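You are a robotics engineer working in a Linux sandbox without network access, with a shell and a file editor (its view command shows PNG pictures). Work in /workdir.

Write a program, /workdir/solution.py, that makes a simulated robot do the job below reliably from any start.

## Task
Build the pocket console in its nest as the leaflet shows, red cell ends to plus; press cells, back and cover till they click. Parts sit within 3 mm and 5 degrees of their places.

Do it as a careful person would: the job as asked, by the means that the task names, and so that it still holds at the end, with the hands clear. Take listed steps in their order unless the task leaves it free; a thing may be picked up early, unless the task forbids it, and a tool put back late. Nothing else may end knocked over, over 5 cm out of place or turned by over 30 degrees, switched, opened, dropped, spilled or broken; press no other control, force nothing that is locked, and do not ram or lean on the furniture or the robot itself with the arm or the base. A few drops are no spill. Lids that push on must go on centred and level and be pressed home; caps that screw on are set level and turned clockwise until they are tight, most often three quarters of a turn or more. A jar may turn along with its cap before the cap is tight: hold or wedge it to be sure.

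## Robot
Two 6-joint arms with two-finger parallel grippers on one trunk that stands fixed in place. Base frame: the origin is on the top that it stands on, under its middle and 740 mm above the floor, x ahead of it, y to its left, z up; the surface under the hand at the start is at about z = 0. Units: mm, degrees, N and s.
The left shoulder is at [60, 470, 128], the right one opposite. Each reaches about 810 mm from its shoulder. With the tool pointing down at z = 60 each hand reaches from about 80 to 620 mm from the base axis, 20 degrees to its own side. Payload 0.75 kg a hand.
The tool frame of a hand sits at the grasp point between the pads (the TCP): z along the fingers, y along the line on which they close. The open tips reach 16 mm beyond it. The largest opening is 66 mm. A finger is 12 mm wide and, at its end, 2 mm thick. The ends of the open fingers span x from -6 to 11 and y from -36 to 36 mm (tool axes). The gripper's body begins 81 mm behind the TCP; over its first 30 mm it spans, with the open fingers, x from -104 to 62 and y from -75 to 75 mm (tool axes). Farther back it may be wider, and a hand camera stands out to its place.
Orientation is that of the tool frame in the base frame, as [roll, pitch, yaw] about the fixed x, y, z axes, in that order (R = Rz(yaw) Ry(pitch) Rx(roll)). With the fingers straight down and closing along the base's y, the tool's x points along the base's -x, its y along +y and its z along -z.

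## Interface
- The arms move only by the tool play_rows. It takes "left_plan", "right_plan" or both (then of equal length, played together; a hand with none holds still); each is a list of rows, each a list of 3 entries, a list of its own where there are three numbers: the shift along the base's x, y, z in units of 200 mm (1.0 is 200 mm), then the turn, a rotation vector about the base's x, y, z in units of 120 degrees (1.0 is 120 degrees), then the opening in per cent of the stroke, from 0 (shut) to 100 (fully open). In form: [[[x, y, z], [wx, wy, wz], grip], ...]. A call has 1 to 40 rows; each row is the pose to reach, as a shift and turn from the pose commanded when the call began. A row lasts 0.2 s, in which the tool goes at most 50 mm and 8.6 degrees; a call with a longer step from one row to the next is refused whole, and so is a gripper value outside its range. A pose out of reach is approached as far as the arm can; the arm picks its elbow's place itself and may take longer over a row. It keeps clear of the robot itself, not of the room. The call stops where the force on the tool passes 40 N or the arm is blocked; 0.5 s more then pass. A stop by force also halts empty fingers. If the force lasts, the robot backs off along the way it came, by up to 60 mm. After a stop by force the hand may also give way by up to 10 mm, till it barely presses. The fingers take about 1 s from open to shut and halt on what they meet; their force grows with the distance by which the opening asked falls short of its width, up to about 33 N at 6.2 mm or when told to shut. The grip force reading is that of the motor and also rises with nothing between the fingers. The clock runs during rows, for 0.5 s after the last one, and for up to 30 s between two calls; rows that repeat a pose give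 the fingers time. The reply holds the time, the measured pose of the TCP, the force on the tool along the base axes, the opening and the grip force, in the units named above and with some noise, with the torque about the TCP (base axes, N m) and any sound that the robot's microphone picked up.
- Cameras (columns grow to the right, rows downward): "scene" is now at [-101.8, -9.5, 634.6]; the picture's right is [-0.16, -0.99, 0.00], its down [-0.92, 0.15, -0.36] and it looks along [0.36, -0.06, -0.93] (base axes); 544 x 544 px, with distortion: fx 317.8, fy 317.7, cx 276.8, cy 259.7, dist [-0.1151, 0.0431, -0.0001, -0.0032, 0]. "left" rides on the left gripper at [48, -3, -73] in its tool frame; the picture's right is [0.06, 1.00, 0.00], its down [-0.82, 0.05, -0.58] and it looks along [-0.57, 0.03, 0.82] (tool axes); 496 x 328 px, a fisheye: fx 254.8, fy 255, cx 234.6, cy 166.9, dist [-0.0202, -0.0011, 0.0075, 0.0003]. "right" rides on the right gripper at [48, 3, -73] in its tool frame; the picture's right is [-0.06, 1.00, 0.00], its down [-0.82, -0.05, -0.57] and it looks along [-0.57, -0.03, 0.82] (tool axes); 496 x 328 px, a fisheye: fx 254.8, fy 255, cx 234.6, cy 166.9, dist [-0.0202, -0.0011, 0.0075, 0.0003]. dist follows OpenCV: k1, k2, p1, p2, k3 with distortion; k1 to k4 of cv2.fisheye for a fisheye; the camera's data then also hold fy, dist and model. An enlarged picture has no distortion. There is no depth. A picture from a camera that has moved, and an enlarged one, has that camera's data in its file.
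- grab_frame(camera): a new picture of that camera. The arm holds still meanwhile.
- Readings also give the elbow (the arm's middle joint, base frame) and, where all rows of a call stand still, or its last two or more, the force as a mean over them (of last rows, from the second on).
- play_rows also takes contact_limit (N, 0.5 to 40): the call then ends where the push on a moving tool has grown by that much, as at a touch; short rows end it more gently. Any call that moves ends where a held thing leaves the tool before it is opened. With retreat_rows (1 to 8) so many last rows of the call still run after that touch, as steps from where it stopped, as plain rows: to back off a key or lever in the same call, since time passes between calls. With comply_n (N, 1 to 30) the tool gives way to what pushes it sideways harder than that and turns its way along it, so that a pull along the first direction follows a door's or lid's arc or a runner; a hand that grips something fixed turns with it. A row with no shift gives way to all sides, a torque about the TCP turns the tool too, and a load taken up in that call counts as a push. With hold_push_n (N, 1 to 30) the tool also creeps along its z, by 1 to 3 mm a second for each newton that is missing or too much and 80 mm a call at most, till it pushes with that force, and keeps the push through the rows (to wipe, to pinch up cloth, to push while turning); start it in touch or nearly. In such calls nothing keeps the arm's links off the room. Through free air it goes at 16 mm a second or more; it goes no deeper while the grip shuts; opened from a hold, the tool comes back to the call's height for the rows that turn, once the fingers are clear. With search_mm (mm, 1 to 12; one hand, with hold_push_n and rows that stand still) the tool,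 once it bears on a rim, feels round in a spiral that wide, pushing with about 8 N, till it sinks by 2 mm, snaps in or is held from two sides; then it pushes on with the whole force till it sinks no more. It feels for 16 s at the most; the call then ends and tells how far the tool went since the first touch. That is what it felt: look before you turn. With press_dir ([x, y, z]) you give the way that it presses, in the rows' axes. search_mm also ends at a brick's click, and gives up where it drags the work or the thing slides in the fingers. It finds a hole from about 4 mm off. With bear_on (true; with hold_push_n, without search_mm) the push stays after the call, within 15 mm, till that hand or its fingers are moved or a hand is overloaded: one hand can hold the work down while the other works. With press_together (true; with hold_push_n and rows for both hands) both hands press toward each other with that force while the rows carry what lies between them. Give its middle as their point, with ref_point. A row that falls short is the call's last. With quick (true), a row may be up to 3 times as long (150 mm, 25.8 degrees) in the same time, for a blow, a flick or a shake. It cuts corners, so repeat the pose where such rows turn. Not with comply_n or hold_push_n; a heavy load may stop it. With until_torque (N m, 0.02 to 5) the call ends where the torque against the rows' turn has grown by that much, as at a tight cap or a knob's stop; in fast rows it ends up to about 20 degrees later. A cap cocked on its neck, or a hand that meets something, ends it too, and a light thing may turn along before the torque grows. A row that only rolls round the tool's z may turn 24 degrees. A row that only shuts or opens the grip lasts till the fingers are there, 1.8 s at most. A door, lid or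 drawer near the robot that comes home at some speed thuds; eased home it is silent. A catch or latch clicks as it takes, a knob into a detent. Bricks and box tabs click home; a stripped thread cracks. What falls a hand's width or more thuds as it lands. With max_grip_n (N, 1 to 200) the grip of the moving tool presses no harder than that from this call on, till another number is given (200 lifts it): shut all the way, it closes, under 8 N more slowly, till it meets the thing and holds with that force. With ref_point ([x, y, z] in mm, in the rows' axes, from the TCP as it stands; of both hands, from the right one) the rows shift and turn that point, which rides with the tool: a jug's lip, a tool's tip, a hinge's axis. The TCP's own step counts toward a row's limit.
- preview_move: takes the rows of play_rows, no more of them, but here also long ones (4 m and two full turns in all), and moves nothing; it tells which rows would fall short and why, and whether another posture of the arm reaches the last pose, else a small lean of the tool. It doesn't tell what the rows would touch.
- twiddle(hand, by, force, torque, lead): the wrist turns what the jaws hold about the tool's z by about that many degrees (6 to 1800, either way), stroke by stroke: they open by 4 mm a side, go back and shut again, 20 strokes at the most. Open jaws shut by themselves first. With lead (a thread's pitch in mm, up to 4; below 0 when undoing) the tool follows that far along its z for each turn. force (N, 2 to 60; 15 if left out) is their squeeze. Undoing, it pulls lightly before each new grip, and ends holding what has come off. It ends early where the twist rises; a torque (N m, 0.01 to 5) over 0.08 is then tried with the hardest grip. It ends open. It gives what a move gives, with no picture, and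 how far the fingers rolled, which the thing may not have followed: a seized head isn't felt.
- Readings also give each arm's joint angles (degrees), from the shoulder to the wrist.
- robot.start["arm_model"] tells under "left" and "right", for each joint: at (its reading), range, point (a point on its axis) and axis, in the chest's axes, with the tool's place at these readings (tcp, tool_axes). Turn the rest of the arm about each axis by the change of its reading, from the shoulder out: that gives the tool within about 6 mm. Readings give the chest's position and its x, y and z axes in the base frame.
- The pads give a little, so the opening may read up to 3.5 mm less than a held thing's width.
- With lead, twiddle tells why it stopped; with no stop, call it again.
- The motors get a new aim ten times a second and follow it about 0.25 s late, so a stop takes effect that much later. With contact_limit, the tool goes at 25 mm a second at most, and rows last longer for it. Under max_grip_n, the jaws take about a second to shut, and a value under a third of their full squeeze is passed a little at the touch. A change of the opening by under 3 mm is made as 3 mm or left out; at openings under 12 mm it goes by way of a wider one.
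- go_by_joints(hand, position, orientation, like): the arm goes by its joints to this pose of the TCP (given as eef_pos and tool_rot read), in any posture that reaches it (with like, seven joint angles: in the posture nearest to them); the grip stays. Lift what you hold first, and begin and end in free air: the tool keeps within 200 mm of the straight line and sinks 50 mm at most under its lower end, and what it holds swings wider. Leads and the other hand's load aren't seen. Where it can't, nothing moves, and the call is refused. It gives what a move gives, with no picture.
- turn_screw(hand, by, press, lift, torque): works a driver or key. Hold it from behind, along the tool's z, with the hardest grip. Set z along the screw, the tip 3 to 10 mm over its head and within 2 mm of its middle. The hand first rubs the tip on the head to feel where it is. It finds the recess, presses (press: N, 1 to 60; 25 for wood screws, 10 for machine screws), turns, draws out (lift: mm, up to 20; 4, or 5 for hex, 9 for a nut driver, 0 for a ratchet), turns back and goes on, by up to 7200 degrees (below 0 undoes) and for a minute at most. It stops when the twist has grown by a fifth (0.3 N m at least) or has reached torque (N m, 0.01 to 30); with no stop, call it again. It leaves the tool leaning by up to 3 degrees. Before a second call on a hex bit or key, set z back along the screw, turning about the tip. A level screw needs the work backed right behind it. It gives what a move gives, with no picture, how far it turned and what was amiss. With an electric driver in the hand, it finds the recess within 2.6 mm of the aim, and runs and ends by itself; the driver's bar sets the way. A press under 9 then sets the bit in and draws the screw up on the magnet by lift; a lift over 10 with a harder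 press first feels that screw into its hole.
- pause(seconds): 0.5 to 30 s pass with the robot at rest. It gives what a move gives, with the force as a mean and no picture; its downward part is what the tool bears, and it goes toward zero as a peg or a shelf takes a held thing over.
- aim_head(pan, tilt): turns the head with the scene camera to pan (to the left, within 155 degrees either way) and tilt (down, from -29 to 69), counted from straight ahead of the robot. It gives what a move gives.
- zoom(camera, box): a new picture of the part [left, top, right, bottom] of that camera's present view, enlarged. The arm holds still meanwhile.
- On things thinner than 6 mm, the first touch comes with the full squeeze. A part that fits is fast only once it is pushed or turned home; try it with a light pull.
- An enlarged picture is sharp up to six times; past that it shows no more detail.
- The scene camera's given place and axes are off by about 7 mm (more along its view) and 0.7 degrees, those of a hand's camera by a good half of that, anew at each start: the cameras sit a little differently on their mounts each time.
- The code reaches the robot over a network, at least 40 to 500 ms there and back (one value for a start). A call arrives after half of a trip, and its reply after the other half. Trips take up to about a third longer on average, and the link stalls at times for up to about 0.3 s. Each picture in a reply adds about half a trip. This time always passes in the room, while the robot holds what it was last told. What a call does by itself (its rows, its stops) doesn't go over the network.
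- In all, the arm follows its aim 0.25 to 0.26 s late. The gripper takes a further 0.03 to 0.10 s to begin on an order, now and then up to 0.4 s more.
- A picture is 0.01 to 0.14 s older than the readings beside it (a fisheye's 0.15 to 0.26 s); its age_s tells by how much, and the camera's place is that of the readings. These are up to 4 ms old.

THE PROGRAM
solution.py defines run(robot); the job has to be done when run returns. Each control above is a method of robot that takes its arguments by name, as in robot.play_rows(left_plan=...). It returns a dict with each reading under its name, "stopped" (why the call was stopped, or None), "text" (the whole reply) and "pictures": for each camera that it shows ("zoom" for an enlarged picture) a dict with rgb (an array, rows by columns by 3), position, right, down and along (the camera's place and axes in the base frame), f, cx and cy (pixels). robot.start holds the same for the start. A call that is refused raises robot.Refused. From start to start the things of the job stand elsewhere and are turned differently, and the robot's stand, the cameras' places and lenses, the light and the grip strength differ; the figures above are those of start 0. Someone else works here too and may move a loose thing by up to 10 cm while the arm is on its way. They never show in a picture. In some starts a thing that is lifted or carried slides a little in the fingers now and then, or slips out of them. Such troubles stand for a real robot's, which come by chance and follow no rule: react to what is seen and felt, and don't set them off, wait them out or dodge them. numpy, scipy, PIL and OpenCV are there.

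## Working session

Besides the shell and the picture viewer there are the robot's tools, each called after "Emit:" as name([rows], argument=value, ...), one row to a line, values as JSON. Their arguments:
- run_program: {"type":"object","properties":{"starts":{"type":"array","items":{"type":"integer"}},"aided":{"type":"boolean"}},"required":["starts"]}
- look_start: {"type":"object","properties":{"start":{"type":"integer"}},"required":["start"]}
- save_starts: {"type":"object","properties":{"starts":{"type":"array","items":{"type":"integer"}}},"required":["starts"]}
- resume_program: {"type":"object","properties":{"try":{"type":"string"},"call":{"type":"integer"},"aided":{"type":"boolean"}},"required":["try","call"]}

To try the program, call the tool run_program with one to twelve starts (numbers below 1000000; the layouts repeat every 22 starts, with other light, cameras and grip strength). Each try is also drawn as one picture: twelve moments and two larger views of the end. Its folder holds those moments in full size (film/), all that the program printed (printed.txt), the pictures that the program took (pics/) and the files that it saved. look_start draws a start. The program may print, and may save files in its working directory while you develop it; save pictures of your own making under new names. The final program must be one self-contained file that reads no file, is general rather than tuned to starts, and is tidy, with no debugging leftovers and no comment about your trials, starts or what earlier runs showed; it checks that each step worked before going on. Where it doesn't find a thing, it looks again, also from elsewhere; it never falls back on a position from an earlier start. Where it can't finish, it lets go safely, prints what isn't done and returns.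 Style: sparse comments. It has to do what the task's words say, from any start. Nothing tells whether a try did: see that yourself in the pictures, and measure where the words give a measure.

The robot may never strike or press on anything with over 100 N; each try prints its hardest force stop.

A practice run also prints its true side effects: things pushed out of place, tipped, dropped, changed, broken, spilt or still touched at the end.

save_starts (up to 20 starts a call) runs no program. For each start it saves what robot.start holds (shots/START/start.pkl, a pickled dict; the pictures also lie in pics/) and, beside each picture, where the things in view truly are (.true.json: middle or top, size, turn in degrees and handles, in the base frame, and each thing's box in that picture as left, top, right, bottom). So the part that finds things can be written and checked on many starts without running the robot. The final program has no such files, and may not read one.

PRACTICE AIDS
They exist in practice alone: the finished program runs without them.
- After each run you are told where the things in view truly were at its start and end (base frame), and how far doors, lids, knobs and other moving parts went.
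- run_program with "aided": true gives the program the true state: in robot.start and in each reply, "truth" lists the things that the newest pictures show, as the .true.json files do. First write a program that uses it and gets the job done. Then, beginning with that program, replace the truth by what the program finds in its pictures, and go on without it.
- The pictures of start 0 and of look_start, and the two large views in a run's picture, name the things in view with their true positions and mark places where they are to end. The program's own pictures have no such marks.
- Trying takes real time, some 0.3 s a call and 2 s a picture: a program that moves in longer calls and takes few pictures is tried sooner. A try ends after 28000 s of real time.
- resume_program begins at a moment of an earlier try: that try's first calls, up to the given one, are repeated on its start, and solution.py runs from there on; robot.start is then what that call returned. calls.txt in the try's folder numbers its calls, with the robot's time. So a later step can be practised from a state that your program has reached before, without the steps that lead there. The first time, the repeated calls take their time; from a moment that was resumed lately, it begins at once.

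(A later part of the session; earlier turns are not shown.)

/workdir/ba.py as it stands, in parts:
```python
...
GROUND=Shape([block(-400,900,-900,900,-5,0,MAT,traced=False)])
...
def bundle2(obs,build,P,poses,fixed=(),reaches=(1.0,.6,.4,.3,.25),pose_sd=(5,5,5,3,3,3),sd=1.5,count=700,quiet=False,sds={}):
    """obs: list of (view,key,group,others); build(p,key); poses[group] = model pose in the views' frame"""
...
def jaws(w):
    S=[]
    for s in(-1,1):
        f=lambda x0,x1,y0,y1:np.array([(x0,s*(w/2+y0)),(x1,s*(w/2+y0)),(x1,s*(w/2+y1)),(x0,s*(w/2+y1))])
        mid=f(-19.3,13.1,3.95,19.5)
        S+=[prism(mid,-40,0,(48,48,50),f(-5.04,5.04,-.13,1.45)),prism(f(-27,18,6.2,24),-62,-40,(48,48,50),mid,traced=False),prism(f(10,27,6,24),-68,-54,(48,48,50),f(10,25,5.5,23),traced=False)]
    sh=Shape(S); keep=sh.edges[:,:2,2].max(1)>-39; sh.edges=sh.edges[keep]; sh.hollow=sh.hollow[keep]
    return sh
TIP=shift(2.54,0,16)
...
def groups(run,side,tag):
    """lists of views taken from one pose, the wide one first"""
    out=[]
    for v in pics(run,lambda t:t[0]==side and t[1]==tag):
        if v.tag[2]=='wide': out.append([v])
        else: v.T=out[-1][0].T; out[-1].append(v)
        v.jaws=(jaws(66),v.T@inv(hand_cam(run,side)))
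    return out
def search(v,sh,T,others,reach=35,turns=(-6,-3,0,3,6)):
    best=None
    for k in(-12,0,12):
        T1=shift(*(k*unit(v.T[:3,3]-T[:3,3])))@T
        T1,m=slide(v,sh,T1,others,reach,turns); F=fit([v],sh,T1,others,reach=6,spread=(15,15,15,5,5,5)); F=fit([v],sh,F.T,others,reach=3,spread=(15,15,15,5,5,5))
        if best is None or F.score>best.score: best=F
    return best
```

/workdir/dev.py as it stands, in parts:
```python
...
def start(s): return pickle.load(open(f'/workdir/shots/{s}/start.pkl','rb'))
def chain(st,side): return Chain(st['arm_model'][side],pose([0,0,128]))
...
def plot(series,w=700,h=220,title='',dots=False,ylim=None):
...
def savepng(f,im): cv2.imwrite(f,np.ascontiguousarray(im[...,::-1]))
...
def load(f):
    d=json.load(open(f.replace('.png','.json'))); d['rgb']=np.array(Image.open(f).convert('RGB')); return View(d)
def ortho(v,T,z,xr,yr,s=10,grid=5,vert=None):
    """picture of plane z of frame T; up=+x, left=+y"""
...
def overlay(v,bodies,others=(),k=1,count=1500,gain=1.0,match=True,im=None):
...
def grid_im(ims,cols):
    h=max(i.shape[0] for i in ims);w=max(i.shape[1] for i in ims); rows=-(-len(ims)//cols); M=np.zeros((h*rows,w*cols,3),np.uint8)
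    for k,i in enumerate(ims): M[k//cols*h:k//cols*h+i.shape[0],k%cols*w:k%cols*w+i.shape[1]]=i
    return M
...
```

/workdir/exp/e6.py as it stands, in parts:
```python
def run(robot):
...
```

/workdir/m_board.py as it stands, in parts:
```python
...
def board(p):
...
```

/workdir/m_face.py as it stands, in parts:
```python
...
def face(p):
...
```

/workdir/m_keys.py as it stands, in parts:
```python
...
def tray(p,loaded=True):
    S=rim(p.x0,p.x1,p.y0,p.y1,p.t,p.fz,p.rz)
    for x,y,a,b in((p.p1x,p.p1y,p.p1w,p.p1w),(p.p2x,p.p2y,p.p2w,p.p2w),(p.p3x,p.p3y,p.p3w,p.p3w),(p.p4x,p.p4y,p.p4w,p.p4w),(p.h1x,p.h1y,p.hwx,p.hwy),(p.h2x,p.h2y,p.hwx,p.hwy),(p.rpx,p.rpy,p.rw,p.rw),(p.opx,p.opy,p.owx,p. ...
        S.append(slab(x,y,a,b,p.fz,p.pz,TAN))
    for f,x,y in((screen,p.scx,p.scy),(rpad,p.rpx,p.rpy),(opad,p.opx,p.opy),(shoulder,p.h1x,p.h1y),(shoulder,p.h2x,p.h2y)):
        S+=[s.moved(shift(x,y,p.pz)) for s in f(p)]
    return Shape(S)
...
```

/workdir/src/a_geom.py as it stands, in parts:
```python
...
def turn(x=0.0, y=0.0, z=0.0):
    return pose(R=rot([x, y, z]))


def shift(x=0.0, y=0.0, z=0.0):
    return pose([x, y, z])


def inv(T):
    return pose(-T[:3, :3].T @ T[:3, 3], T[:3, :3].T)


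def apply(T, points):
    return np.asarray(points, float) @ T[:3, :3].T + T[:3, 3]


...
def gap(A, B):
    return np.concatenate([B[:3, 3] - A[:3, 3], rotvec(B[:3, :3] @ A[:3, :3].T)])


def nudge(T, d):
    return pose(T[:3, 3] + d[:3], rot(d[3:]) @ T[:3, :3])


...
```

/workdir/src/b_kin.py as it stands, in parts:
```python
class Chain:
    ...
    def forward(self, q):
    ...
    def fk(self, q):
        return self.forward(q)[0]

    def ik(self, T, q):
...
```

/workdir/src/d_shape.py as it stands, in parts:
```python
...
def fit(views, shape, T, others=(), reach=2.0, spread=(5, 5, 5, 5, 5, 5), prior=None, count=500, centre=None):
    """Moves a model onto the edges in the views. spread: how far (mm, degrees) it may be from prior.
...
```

View /workdir/v/a.png

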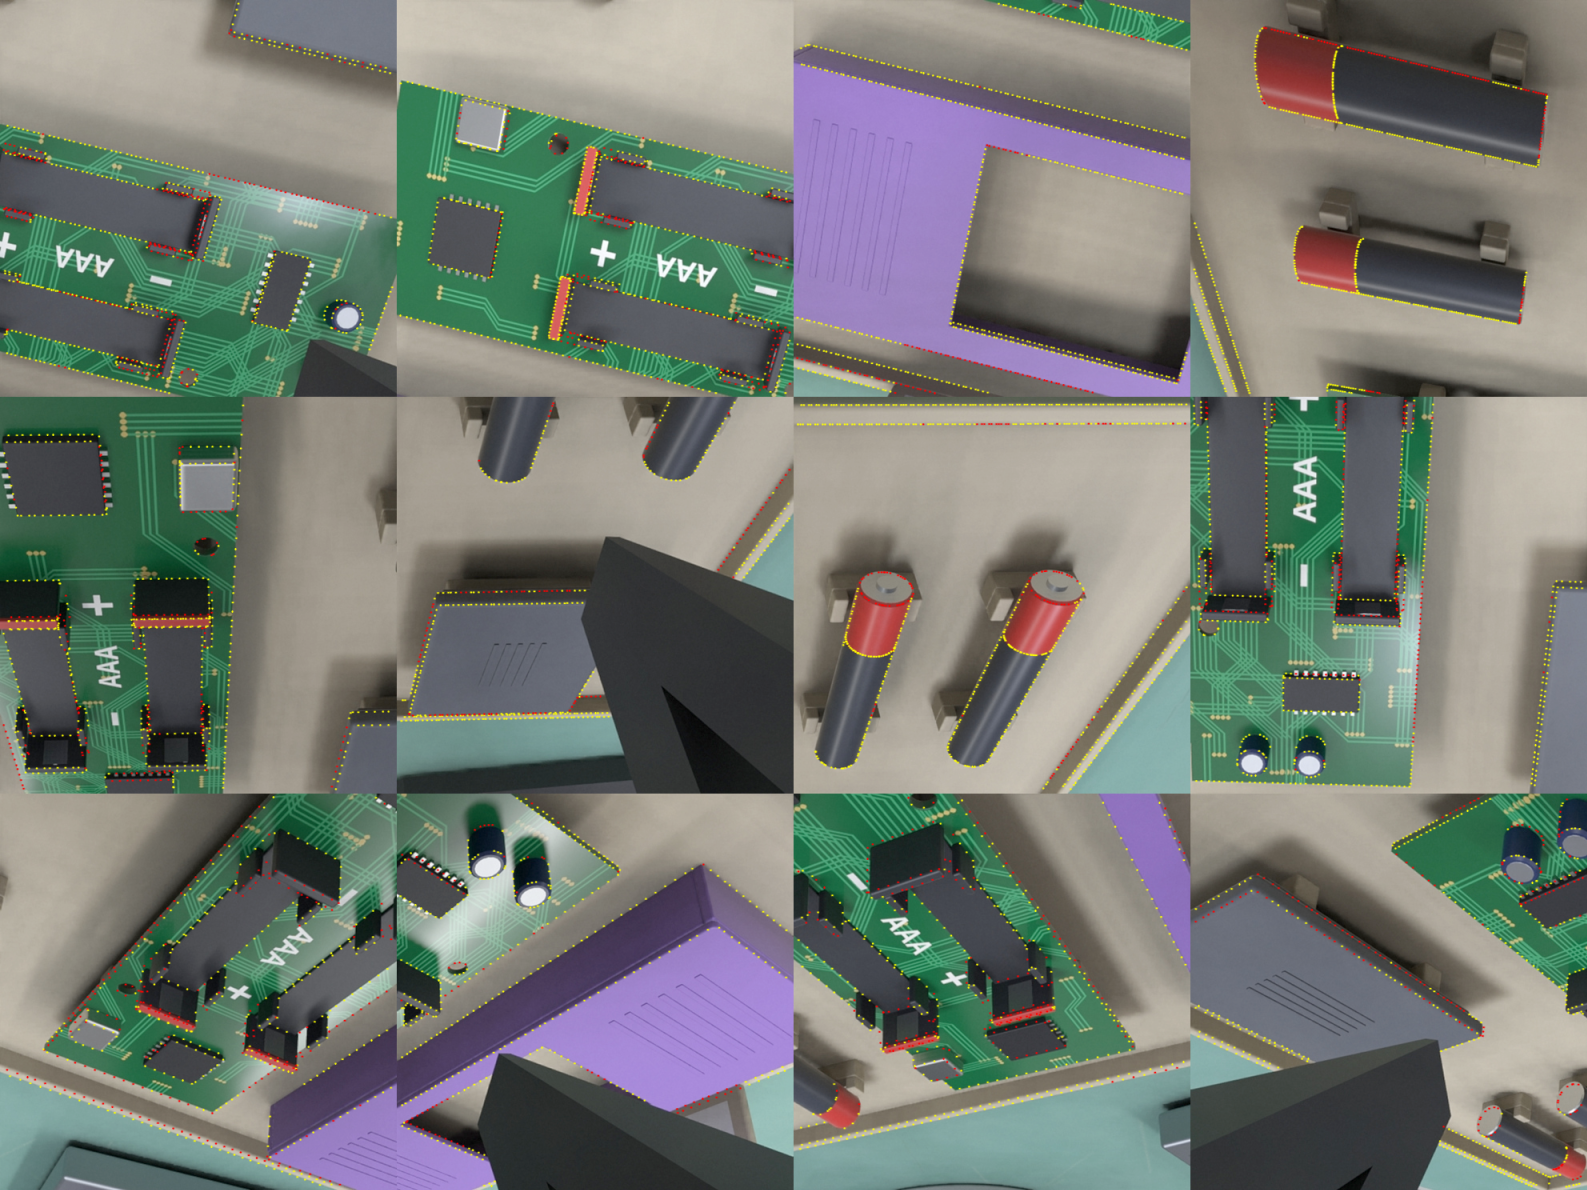

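```bash
cd /workdir && cat > kin1.py <<'EOF'
import m_keys,m_board,m_face
from ba import *
G=m_keys.G
PK,pk=pickle.load(open('keys.pkl','rb')); PB,pb=pickle.load(open('board.pkl','rb')); PF,_=pickle.load(open('face.pkl','rb'))
PF.update(bx=-19,by=-32)
SH={'keys':m_keys.tray(NS(**PK)),'board':m_board.tray(NS(**PB),1),'face':m_face.face(NS(**PF))}
D=[]
for run in('010_start17','010_start7'):
    st=start(int(run[9:])); truth={t['name']:t for t in json.load(open(glob.glob(f'shots/{run[9:]}/pics/*scene.true.json')[0]))['things']}
    b=truth['console main board']; T0={'board':shift(*b['centre'][:2],0)@turn(z=b['yaw']+90)@shift(-2,0,0),'keys':shift(139.5,-265,0),'face':shift(170,-30,0)}
    for side,tag in(('right','keys'),('right','face'),('left','board'),('left','face')):
        ch=chain(st,side); L=pickle.load(open(f'runs/{run}/log.pkl','rb'))
        for gr in groups(run,side,tag):
            v=gr[0]; oth=G+[v.jaws]
            T=pk[run,v.n] if tag=='keys' else search(v,SH[tag],T0[tag],oth).T
            F=fit(gr,SH[tag],T,oth,reach=1,spread=(9,9,9,5,5,5))
            ja=[l['out'][side+'_joint angles'] for l in L if l['n']<=v.n and side+'_joint angles' in l['out']][-1]
            q=ch.ik(v.log['tool'][side],np.array(ja)[ch.live])
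            hand=T0[tag]@inv(F.T)@v.jaws[1]
            sd=np.sqrt(np.diag(np.linalg.inv(F.information)))
            print(run,side,tag,v.n,round(F.score,2),q.round(0),gap(ch.fk(q)@TIP,hand).round(1))
            D.append(dict(run=run,side=side,tag=tag,q=q,hand=hand,score=F.score,T0=T0[tag],sd=sd))
pickle.dump(D,open('kin.pkl','wb'))
EOF
python3 kin1.py
```

```text
010_start17 right fingers 0.96 [1.32 2.09 0.04 0.16 0.54 0.27]
010_start17 right keys 4 0.76 [ 56. -18. 132.  12.  74.  51.] [-2.9  2.6  1.7  1.3  0.6  1.2]
010_start17 right keys 14 0.59 [ 70. -15. 130.  14.  71.  65.] [-2.8  4.4  2.7  1.4  1.   1.2]
010_start17 right keys 24 0.66 [102. -19. 141. -26.  64. 114.] [-5.6  1.4  0.1  0.1  1.2  1.5]
010_start17 right keys 33 0.69 [ 92.   3. 118. -15.  78. 147.] [-4.8  4.1 -0.1  0.6  1.4  1.2]
010_start17 right keys 42 0.73 [ 80. -15. 130.   5.  62. 127.] [-3.9  3.5  2.2  1.4  0.6  1.3]
010_start17 right keys 52 0.78 [ 77. -46. 155.  -6.  54.  20.] [-3.8  1.8  1.3  0.3  0.3  1.4]
010_start17 right keys 61 0.68 [ 40. -23. 142.  21.  60. -91.] [ 0.4  1.9  1.2  0.9 -0.7  0.9]
010_start17 right keys 70 0.66 [  46.   -6.  127.   16.   71. -130.] [ 0.5  3.1  1.5  1.4 -0.6  1.1]
010_start17 right face 81 0.75 [73. 23. 85.  7. 75. 71.] [-3.6  3.   2.3  1.4  0.8  1.3]
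010_start17 right face 88 0.72 [ 83.  51.  43. -11. 112. 155.] [-3.2  3.6  0.2  1.1  1.3  1.4]
010_start17 right face 96 0.59 [ 65.   4. 122.  36.  32. -63.] [ 0.4  1.3  1.8  0.5 -0.5  0.9]
010_start17 right face 103 0.64 [  61.   34.   74.   24.   87. -123.] [ 0.   3.1  1.4  1.6 -0.1  1. ]
010_start17 left fingers 0.97 [ 3.77 -2.51 -7.35 -0.02  0.42  0.83]
010_start17 left board 112 0.74 [ 60.  -6. 118.  15.  76.  56.] [ -9.1 -10.2   5.5  -5.7   1.8  -1.6]
010_start17 left board 121 0.71 [ 73. -10. 123.  16.  72.  67.] [-12.4  -9.9   6.6  -5.1   2.3  -1.5]
010_start17 left board 131 0.61 [108.  -6. 129. -30.  68. 122.] [-18.4   1.1  -3.8   0.4   4.6  -2.6]
010_start17 left board 141 0.74 [ 85.  21.  93.  -9.  94. 166.] [-15.1  -7.2  -1.5  -3.4   5.3  -2.1]
010_start17 left board 151 0.8 [ 74. -14. 126.   4.  59. 152.] [-11.1  -8.9   6.4  -4.2   1.5  -2.1]
010_start17 left board 161 0.6 [ 80. -44. 157.  -6.  40.  14.] [-12.9  -4.2   5.1  -2.6   1.5  -2.4]
010_start17 left board 171 0.61 [  32.  -12.  140.   37.   65. -118.] [ 3.8 -6.8  5.  -4.3 -2.8  0.3]
010_start17 left face 182 0.79 [77. 32. 63.  1. 86. 77.] [-10.9  -7.2   7.   -4.4   3.1  -3.2]
010_start17 left face 185 0.73 [79. 20. 86. -1. 63.  9.] [-9.3 -5.9  7.3 -3.2  2.2 -2.4]
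010_start17 left face 188 0.78 [ 83.  51.  30. -10. 110. 140.] [-10.4  -7.5   2.9  -3.3   4.   -4.2]
010_start7 right fingers 0.95 [-1.99 -0.55 -1.57  0.11  0.39 -0.13]
010_start7 right keys 4 0.78 [ 56. -18. 132.  12.  74.  51.] [-9.1 10.9  2.7  4.3  1.  -1.2]
010_start7 right keys 12 0.7 [ 70. -15. 130.  14.  71.  64.] [-11.3  11.7   4.    4.1   1.8  -1.3]
010_start7 right keys 22 0.67 [102. -19. 141. -25.  65. 114.] [-19.8   2.4  -3.2   1.5   4.2  -0. ]
010_start7 right keys 30 0.76 [ 92.   3. 118. -15.  78. 147.] [-17.6   6.6  -3.5   2.8   3.8  -0.5]
010_start7 right keys 40 0.76 [ 80. -16. 130.   5.  63. 127.] [-13.2  10.3   3.9   3.9   2.2  -0.9]
010_start7 right keys 50 0.72 [ 77. -45. 155.  -6.  54.  19.] [-14.7   7.1   3.2   2.9   2.3   0. ]
010_start7 right keys 60 0.78 [ 39. -23. 142.  21.  60. -91.] [-0.9  7.8  3.7  3.4 -1.1 -1.8]
010_start7 right keys 69 0.7 [  47.   -6.  126.   16.   72. -130.] [-3.2 10.6  2.   4.  -0.7 -1.6]
010_start7 right face 80 0.8 [73. 23. 85.  7. 75. 71.] [-10.4   9.6   4.4   4.1   2.1  -0.7]
010_start7 right face 87 0.7 [ 82.  51.  42. -11. 113. 155.] [-11.5   8.2  -3.6   3.6   3.3   0.8]
010_start7 right face 95 0.69 [ 65.   4. 123.  37.  32. -63.] [ 2.4  4.   6.5  2.5 -0.3 -2.5]
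010_start7 right face 102 0.65 [  61.   34.   74.   24.   87. -123.] [-4.2 10.6  3.8  4.3  0.5 -1.5]
010_start7 left fingers 0.96 [ 4.97 -2.84 -4.    0.09  0.18 -0.12]
010_start7 left board 111 0.69 [ 56.  -6. 118.  14.  77.  52.] [-2.7  4.   6.4  0.3  3.5  4.1]
010_start7 left board 120 0.64 [ 69. -11. 124.  16.  74.  64.] [-2.3  5.3  6.4  0.9  3.4  4. ]
010_start7 left board 130 0.71 [106.  -9. 132. -30.  67. 120.] [ 4.5 12.4  0.5 -0.3  1.5  5.3]
010_start7 left board 140 0.7 [ 83.  19.  96. -10.  93. 163.] [0.4 7.4 5.  0.5 0.6 4.5]
010_start7 left board 150 0.71 [ 69. -16. 128.   5.  59. 147.] [-0.5  6.   2.5  0.2  3.2  4.4]
010_start7 left board 160 0.58 [ 70. -47. 158.   2.  41.  -2.] [-1.5  6.6 -1.3  0.1  4.8  3.8]
010_start7 left board 170 0.55 [  28.  -11.  138.   35.   67. -121.] [ 1.2  0.   7.4 -0.3  3.9  3.6]
010_start7 left face 181 0.73 [77. 32. 63.  1. 85. 77.] [-0.2  9.2  5.6  0.7  2.9  3.8]
010_start7 left face 184 0.72 [79. 19. 87. -1. 63.  9.] [ 1.1 10.3  3.1  0.9  3.6  4.1]
010_start7 left face 187 0.74 [ 83.  51.  30. -10. 110. 140.] [2.1 8.8 5.4 0.3 1.9 3.5]
```

```bash
cd /workdir && cat > kin2.py <<'EOF'
from ba import *
D=pickle.load(open('kin.pkl','rb'))
def lever(ch,q):
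    T,J=ch.forward(q); return J[2]/np.radians(450)
for run in('010_start17','010_start7'):
  for side in('right','left'):
    d=[x for x in D if x['run']==run and x['side']==side]; ch=chain(start(int(run[9:])),side); tags=sorted(set(x['tag'] for x in d))
    for name,sd in(('joints',[3]*6+[.001]*6+[.001]*6+[.001]*6),('j+X',[3]*6+[2,2,2,.7,.7,.7]+[.001]*12),('j+X+sag',[3]*6+[2,2,2,.7,.7,.7]+[.001]*6+[.001,2,2,2,2,.001]),('j+X+B',[3]*6+[2,2,2,.7,.7,.7]+[5,5,5,1,1,1]+[.001]*6),('all',[3]*6+[2,2,2,.7,.7,.7]+[5,5,5,1,1,1]+[.001,2,2,2,2,.001])):
        sd=np.array(sd+[.7,.7,.2,.5]*2)
        def res(u,raw=False):
            p=u*sd; R=[]
            for x in d:
                H=ch.fk(x['q']+p[:6]+p[18:24]*lever(ch,x['q']))@TIP@nudge(np.eye(4),p[6:12]); H=shift(*ch.point[0])@nudge(np.eye(4),p[12:18])@shift(*-ch.point[0])@H
                l=p[24+4*tags.index(x['tag']):][:4]; M=nudge(x['T0'],np.r_[l[:3],0,0,l[3]])@inv(x['T0'])
                R.append(gap(H,M@x['hand']))
            R=np.array(R)
            return R if raw else np.r_[(R/[.3,.3,.3,.15,.15,.15]).ravel(),u]
        s=least_squares(res,np.zeros(len(sd)),loss='soft_l1'); R=res(s.x,True); p=s.x*sd
        print(run,side,name,'rms',np.sqrt((R**2).mean(0)).round(2),'d',p[:6].round(1),'X',p[6:12].round(1),'B',p[12:18].round(1) if 'B' in name or name=='all' else '','sag',p[19:23].round(1) if 'sag' in name or name=='all' else '')
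EOF
python3 kin2.py
```

```text
010_start17 right joints rms [0.78 1.   0.61 0.27 0.39 0.09] d [ 0.2 -0.1 -0.2  0.7 -0.6 -1.6] X [ 0.  0. -0. -0.  0. -0.] B  sag 
010_start17 right j+X rms [0.24 0.52 0.32 0.11 0.13 0.08] d [ 0.1 -0.1 -0.1  0.7 -0.5 -1.6] X [ 1.3  0.1 -0.5 -0.1  0.4 -0.1] B  sag 
010_start17 right j+X+sag rms [0.23 0.5  0.29 0.11 0.14 0.09] d [ 0.1 -0.2 -0.3  0.7 -0.5 -1.6] X [ 1.3  0.2 -0.4 -0.1  0.4 -0.1] B  sag [-0.  -0.3 -0.2  0.2]
010_start17 right j+X+B rms [0.22 0.47 0.28 0.09 0.11 0.08] d [-0.1 -0.  -0.2  0.6 -0.4 -1.6] X [ 1.3 -0.  -0.7 -0.1  0.4 -0.1] B [-2.2  0.1 -0.9  0.2  0.1 -0. ] sag 
010_start17 right all rms [0.21 0.47 0.24 0.09 0.11 0.08] d [-0.1 -0.  -0.3  0.6 -0.4 -1.6] X [ 1.3 -0.  -0.7 -0.1  0.4 -0.1] B [-2.1  0.2 -0.8  0.2  0.1 -0. ] sag [-0.1 -0.2 -0.1  0.3]
010_start17 left joints rms [0.7  1.29 0.46 0.3  0.33 0.14] d [-0.1 -0.8  0.3  3.8 -2.6 -4.4] X [ 0. -0. -0.  0.  0.  0.] B  sag 
010_start17 left j+X rms [0.34 0.37 0.27 0.12 0.22 0.11] d [-0.2 -0.7  0.2  3.6 -2.5 -4.6] X [ 1.2 -0.1 -1.2  0.3  0.4  0.1] B  sag 
010_start17 left j+X+sag rms [0.33 0.33 0.28 0.12 0.22 0.11] d [-0.2 -0.5  0.1  3.6 -2.4 -4.6] X [ 1.2 -0.1 -1.2  0.3  0.4  0.1] B  sag [ 0.1 -0.1  0.1  0.2]
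010_start17 left j+X+B rms [0.34 0.17 0.16 0.09 0.14 0.11] d [-1.  -0.4 -0.   3.5 -2.3 -4.6] X [ 1.2 -0.1 -1.2  0.2  0.4  0.1] B [-8.5  2.  -1.2 -0.3  0.2  0.1] sag 
010_start17 left all rms [0.3  0.18 0.18 0.07 0.14 0.1 ] d [-1.  -0.2 -0.2  3.5 -2.4 -4.6] X [ 1.2 -0.  -0.7  0.2  0.3  0.1] B [-8.7  2.4 -0.1 -0.3  0.2  0.1] sag [ 0.2 -0.2  0.2  0.1]
010_start7 right joints rms [0.8  0.94 0.57 0.3  0.36 0.1 ] d [ 0.3 -0.3 -0.   3.2 -2.8 -1.4] X [ 0.  0. -0. -0.  0. -0.] B  sag 
010_start7 right j+X rms [0.19 0.28 0.32 0.09 0.08 0.07] d [ 0.2 -0.3  0.1  3.2 -2.6 -1.5] X [ 1.3  0.  -0.6 -0.2  0.4 -0.1] B  sag 
010_start7 right j+X+sag rms [0.18 0.26 0.32 0.09 0.07 0.07] d [ 0.2 -0.3 -0.1  3.2 -2.6 -1.5] X [ 1.3  0.1 -0.4 -0.2  0.4 -0.1] B  sag [-0.  -0.2 -0.3  0. ]
010_start7 right j+X+B rms [0.19 0.25 0.19 0.07 0.09 0.07] d [-0.8 -0.2 -0.   3.  -2.6 -1.6] X [ 1.3 -0.2 -0.6 -0.2  0.4 -0.1] B [-9.2 -2.  -0.4  0.1  0.1 -0.1] sag 
010_start7 right all rms [0.19 0.23 0.17 0.06 0.08 0.07] d [-0.8  0.  -0.2  3.  -2.7 -1.6] X [ 1.3 -0.1  0.1 -0.2  0.4 -0.1] B [-9.3 -2.   0.8  0.3  0.1 -0.1] sag [ 0.  -0.3 -0.5 -0. ]
010_start7 left joints rms [0.56 0.82 0.36 0.23 0.55 0.16] d [-1.3 -0.7  0.2  2.4  1.7  3. ] X [ 0. -0. -0.  0.  0.  0.] B  sag 
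010_start7 left j+X rms [0.18 0.4  0.22 0.18 0.26 0.09] d [-1.4 -0.5  0.1  2.4  2.   2.7] X [ 1.  -0.2 -0.6  0.4  0.4 -0.1] B  sag 
010_start7 left j+X+sag rms [0.21 0.32 0.2  0.19 0.24 0.09] d [-1.4 -0.4  0.1  2.4  1.9  2.7] X [ 1.  -0.1 -1.   0.4  0.4 -0.1] B  sag [0.1 0.  0.1 0.5]
010_start7 left j+X+B rms [0.21 0.38 0.17 0.08 0.11 0.08] d [-0.6 -0.2 -0.   2.3  1.9  3. ] X [ 1.1 -0.2 -0.2  0.3  0.3 -0.1] B [ 5.4  2.6  0.1 -0.4  0.2  0.1] sag 
010_start7 left all rms [0.24 0.33 0.16 0.06 0.11 0.08] d [-0.6 -0.4  0.   2.3  2.   3. ] X [ 1.1 -0.2 -0.8  0.3  0.3 -0.1] B [ 5.5  2.6 -0.7 -0.3  0.3  0.1] sag [-0.   0.   0.3  0.5]
```

```bash
cd /workdir && cat > kin3.py <<'EOF'
from dev import *
ims=[]
for run,side in(('010_start17','right'),('010_start7','right'),('008_start6','right'),('008_start11','right'),('008_start0','right'),('010_start7','left')):
    L=pickle.load(open(f'runs/{run}/log.pkl','rb')); ch=chain(start(int(run[9:])),side); E=[];TQ=[];LV=[]
    for l in L:
        o=l['out']
        if side+'_ft_force' not in o: continue
        q=ch.ik(l['tool'][side],np.array(o[side+'_joint angles'])[ch.live]); c=ch.ik(l['cmd'][side],q)
        if np.abs(c-q).max()>4: continue
        T,J=ch.forward(q); W=np.r_[o[side+'_ft_force'],o[side+'_ft_torque']]
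        tau=np.degrees(J[:3]).T@W[:3]/1000+J[3:].T@W[3:]
        E.append(c-q);TQ.append(tau);LV.append(np.degrees(J[2])/1000)
    E,TQ,LV=map(np.array,(E,TQ,LV)); out=[]
    for j in range(6):
        A=np.c_[TQ[:,j],np.ones(len(E)),LV[:,j]]; x=np.linalg.lstsq(A,E[:,j],rcond=None)[0]; out.append(f'kp {-57.3/x[0]:.0f} c {x[1]:.2f} l {x[2]:.2f} r {np.std(E[:,j]-A@x):.2f} m {np.percentile(np.abs(TQ[:,j]),90):.2f}')
        if run in('010_start17','008_start6'): ims.append(plot([(TQ[:,j],E[:,j])],w=260,h=220,dots=True,title=f'{run} j{j}'))
    print(run,side,len(E)); print('  '+'\n  '.join(out))
savepng('v/a.png',grid_im(ims,6))
EOF
rm -f v/a.png; python3 kin3.py
```

```text
010_start17 right 30
  kp -488 c -0.04 l 0.00 r 0.41 m 0.77
  kp -429 c 0.63 l 1.96 r 0.63 m 1.26
  kp 615 c -0.25 l 0.09 r 0.24 m 5.03
  kp 146 c 0.05 l -5.15 r 0.45 m 0.46
  kp 564 c -0.29 l 3.88 r 0.46 m 3.08
  kp 36 c 0.06 l 5930.78 r 0.53 m 0.07
010_start7 right 30
  kp -254 c -0.13 l 0.00 r 0.40 m 0.50
  kp 1693 c 0.86 l 2.31 r 0.49 m 0.89
  kp 439 c 0.96 l 3.84 r 0.30 m 3.57
  kp 506 c 0.02 l -4.14 r 0.47 m 0.38
  kp 1490 c -0.45 l -1.72 r 0.48 m 2.42
  kp 12 c -0.01 l 18698.80 r 0.54 m 0.07
008_start6 right 104
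  kp 203 c -0.24 l 0.00 r 0.11 m 0.53
  kp 267 c 0.82 l 2.71 r 0.56 m 2.11
  kp 601 c -3.12 l -9.24 r 0.19 m 3.53
  kp 199 c 0.38 l -54.46 r 0.17 m 0.25
  kp 1610 c 0.13 l -3.81 r 0.19 m 2.41
  kp 34 c -0.36 l -4528.96 r 0.19 m 0.05
008_start11 right 104
  kp 281 c -0.33 l 0.00 r 0.14 m 0.53
  kp 318 c 1.64 l 3.70 r 0.57 m 2.25
  kp 621 c -5.60 l -17.06 r 0.21 m 4.30
  kp 251 c 0.48 l -45.28 r 0.18 m 0.24
  kp 1739 c 0.18 l -1.69 r 0.24 m 2.78
  kp 23 c -0.42 l -18955.63 r 0.20 m 0.06
008_start0 right 104
  kp 432 c -0.35 l 0.00 r 0.16 m 0.49
  kp 323 c 0.54 l 1.77 r 0.60 m 2.33
  kp 629 c -5.97 l -17.90 r 0.34 m 4.75
  kp 195 c 0.40 l -25.07 r 0.15 m 0.22
  kp 2063 c 0.22 l 9.85 r 0.28 m 3.00
  kp 41 c -0.44 l -250.59 r 0.21 m 0.06
010_start7 left 30
  kp -70 c 0.11 l 0.00 r 0.56 m 0.37
  kp 212 c 0.22 l -1.49 r 0.68 m 1.21
  kp 312 c 0.76 l -0.71 r 0.59 m 3.63
  kp 71 c -0.24 l 2.69 r 0.97 m 0.23
  kp -379 c -1.45 l -2.31 r 0.68 m 2.14
  kp 32 c -0.15 l -23074.85 r 0.92 m 0.07
```

View /workdir/v/a.png

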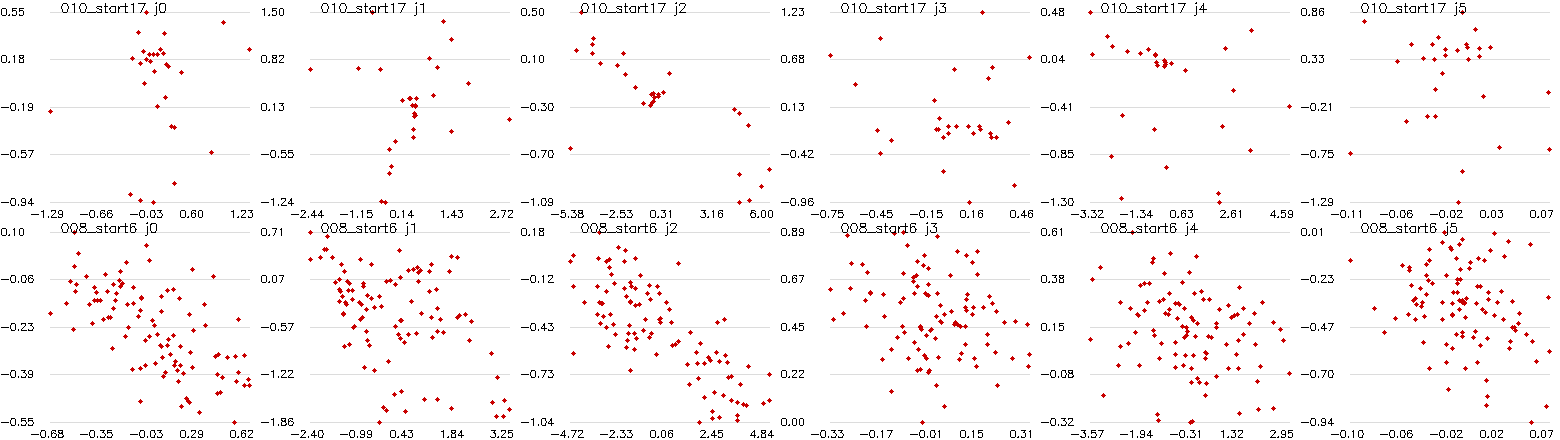

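```bash
cd /workdir
cat > m_face3.py <<'EOF'
from m_face import *
G=[(GROUND,np.eye(4))]
P,_=pickle.load(open('face.pkl','rb')); P.update(bx=-19,by=-32,ax=19.5,ay=30,kr=1.5,kz=35,k1=.6,k2=37)
sh=face(NS(**P)); obs=[];poses={}
for run in('010_start17','010_start7'):
  for side in('right','left'):
    for gr in groups(run,side,'face'):
        v=gr[0]; F=search(v,sh,shift(170,-30,0),G+[v.jaws]); poses[run,v.n]=fit(gr,sh,F.T,G+[v.jaws],reach=1).T; obs+=[(u,0,(run,v.n),G+[v.jaws]) for u in gr]
P,poses=bundle2(obs,lambda p,k:face(p),P,poses,fixed=['wx','wy','fz'],reaches=(.8,.6,.5,.4,.3,.25,.25),count=600,sd=1)
pickle.dump((P,poses),open('face3.pkl','wb')); sh=face(NS(**P))
sel=[o for o in obs if o[0].n in(82,83,89,90,97,98,104,105,99,106,107,108) and o[2][0]=='010_start17']
savepng('v/a.png',cv2.resize(grid_im([overlay(o[0],[(sh,poses[o[2]])],o[3],count=300,gain=1.3) for o in sel],4),None,fx=.8,fy=.8,interpolation=cv2.INTER_AREA))
st=start(0); print(st['arm_model']['right']['range'],st['arm_model']['right']['at'],st['arm_model']['right']['point'],st['arm_model']['right']['tcp'],st.keys())
EOF
rm -f v/a.png; python3 m_face3.py | tail -3
```

```text
inliers 0.76 strong 0.86
wz=31.72, wt=1.85, n0=40.47, n1=63.56, winx=16.61, winy=22.11, winz=19.15, tx=9.00, ty=42.01, ox=0.98, oy=57.04, hr=5.55, rr=7.37, sx=-16.07, sy=47.01, sri=9.33, sro=10.20, sz=24.45, cx=-3.02, cy=-50.02, cl=10.93, cw=3.92, px=21.10, py=65.54, pr=2.18, pz=32.11, ax=19.53, ay=29.97, bx=-19.13, by=-32.10, qr=2.88, qz=31.99, kr=1.50, kz=35.23, k1=0.46, k2=36.89, lx=20.50, ly=25.50, lt=1.18, lx0=15.05, ly0=19.09, lz=25.71, rx0=21.71, rx1=21.71, ry0=41.56, ry1=61.92(±0.08), rz=25.65, tbx0=25.18, tbx1=27.00, tby0=19.96, tby1=28.04, tbz=34.40, tcx0=12.05, tcx1=20.08, tcy0=68.17, tcy1=70.30, gx0=-20.58, gp=3.01, gw=1.18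, gl=5.57, nx=47.06, ny=91.14, nz=14.49, clx0=30.23, clx1=37.00, cly=25.88, clz=24.22, cey0=73.03, cey1=80.07, cex=19.94
[[-175.0, 175.0], [-104.0, 70.0], [0.0, 0.0], [2.0, 178.0], [-175.0, 175.0], [-105.0, 126.0], [-175.0, 175.0]] [36.78, -7.93, 0.0, 81.95, -0.04, 106.5, 36.62] [[60.0, -470.0, -48.0], [60.0, -470.0, 0.0], [60.0, -470.0, 0.0], [74.1, -459.5, 305.4], [228.1, -344.3, 360.5], [305.1, -286.8, 388.0], [304.3, -287.4, 283.3]] [303.8, -288.0, 188.3] dict_keys(['stopped', 'text', 'time', 'left_eef_pos', 'left_tool_rot', 'left_ft_force', 'left_ft_torque', 'left_grip_width', 'left_finger_force', 'left_joint angles', 'left_elbow', 'right_eef_pos', 'right_tool_rot', 'right_ft_force', 'right_ft_torque', 'right_grip_width', 'right_finger_force', 'right_joint angles', 'right_elbow', 'chest position', 'chest axes', 'head pan, tilt', 'pictures', 'arm_model'])
```

View /workdir/v/a.png

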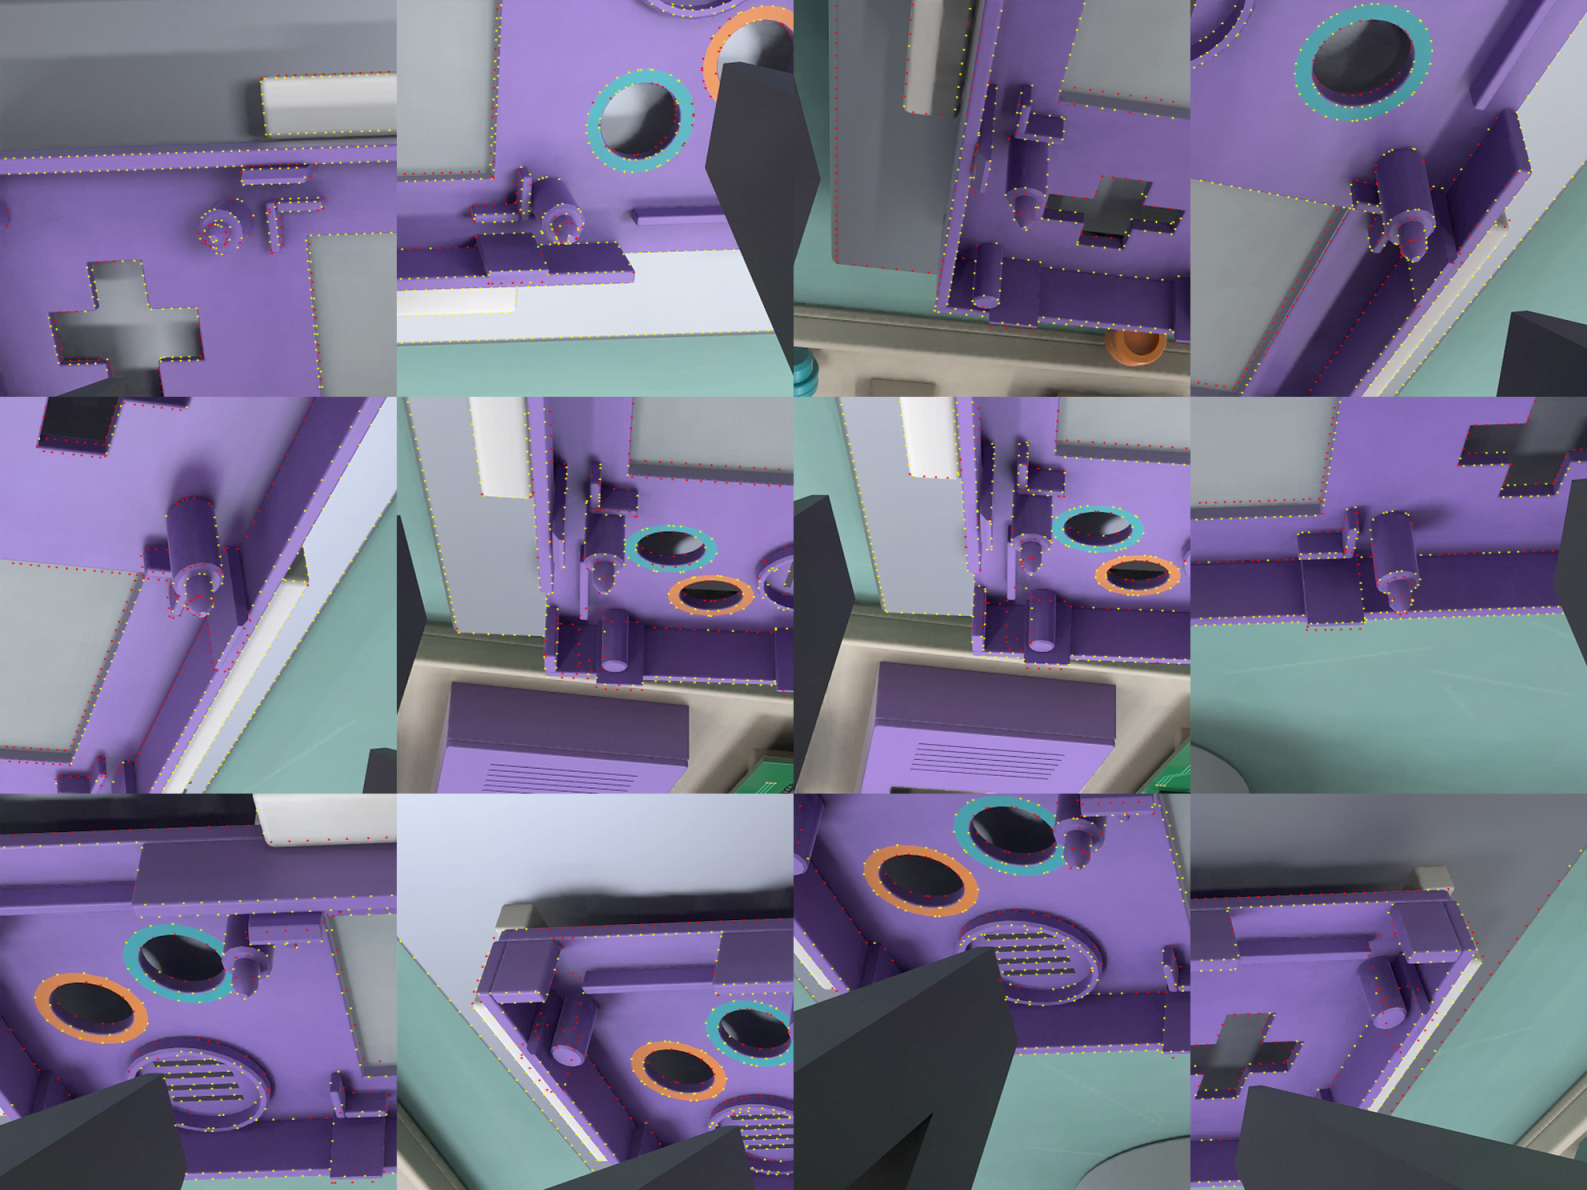

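```bash
cd /workdir && cat > t1.py <<'EOF'
from m_face import *
P,poses=pickle.load(open('face3.pkl','rb')); ims=[]
run='010_start17'
GR=groups(run,'right','face')
for gi,tag,z in((0,'f2',25.5),(1,'f2',25.5),(2,'f2',31.8),(3,'f2',31.8)):
    v=[u for u in GR[gi] if u.tag[2]==tag][0]; im=ortho(v,poses[run,GR[gi][0].n],z,(14,34),(32,76),s=17,grid=2); ims.append(np.clip(255*(im/255.)**.7,0,255).astype(np.uint8))
    print(apply(inv(poses[run,GR[gi][0].n]),v.T[:3,3]))
savepng('v/a.png',grid_im(ims,2))
EOF
rm -f v/a.png; python3 t1.py
```

```text
010_start17 right fingers 0.96 [1.32 2.09 0.04 0.16 0.54 0.27]
[-41.42  -3.33 170.17]
[-34.58 109.41 119.14]
[  20.38 -120.1   116.36]
[113.39  -1.31 118.9 ]
```

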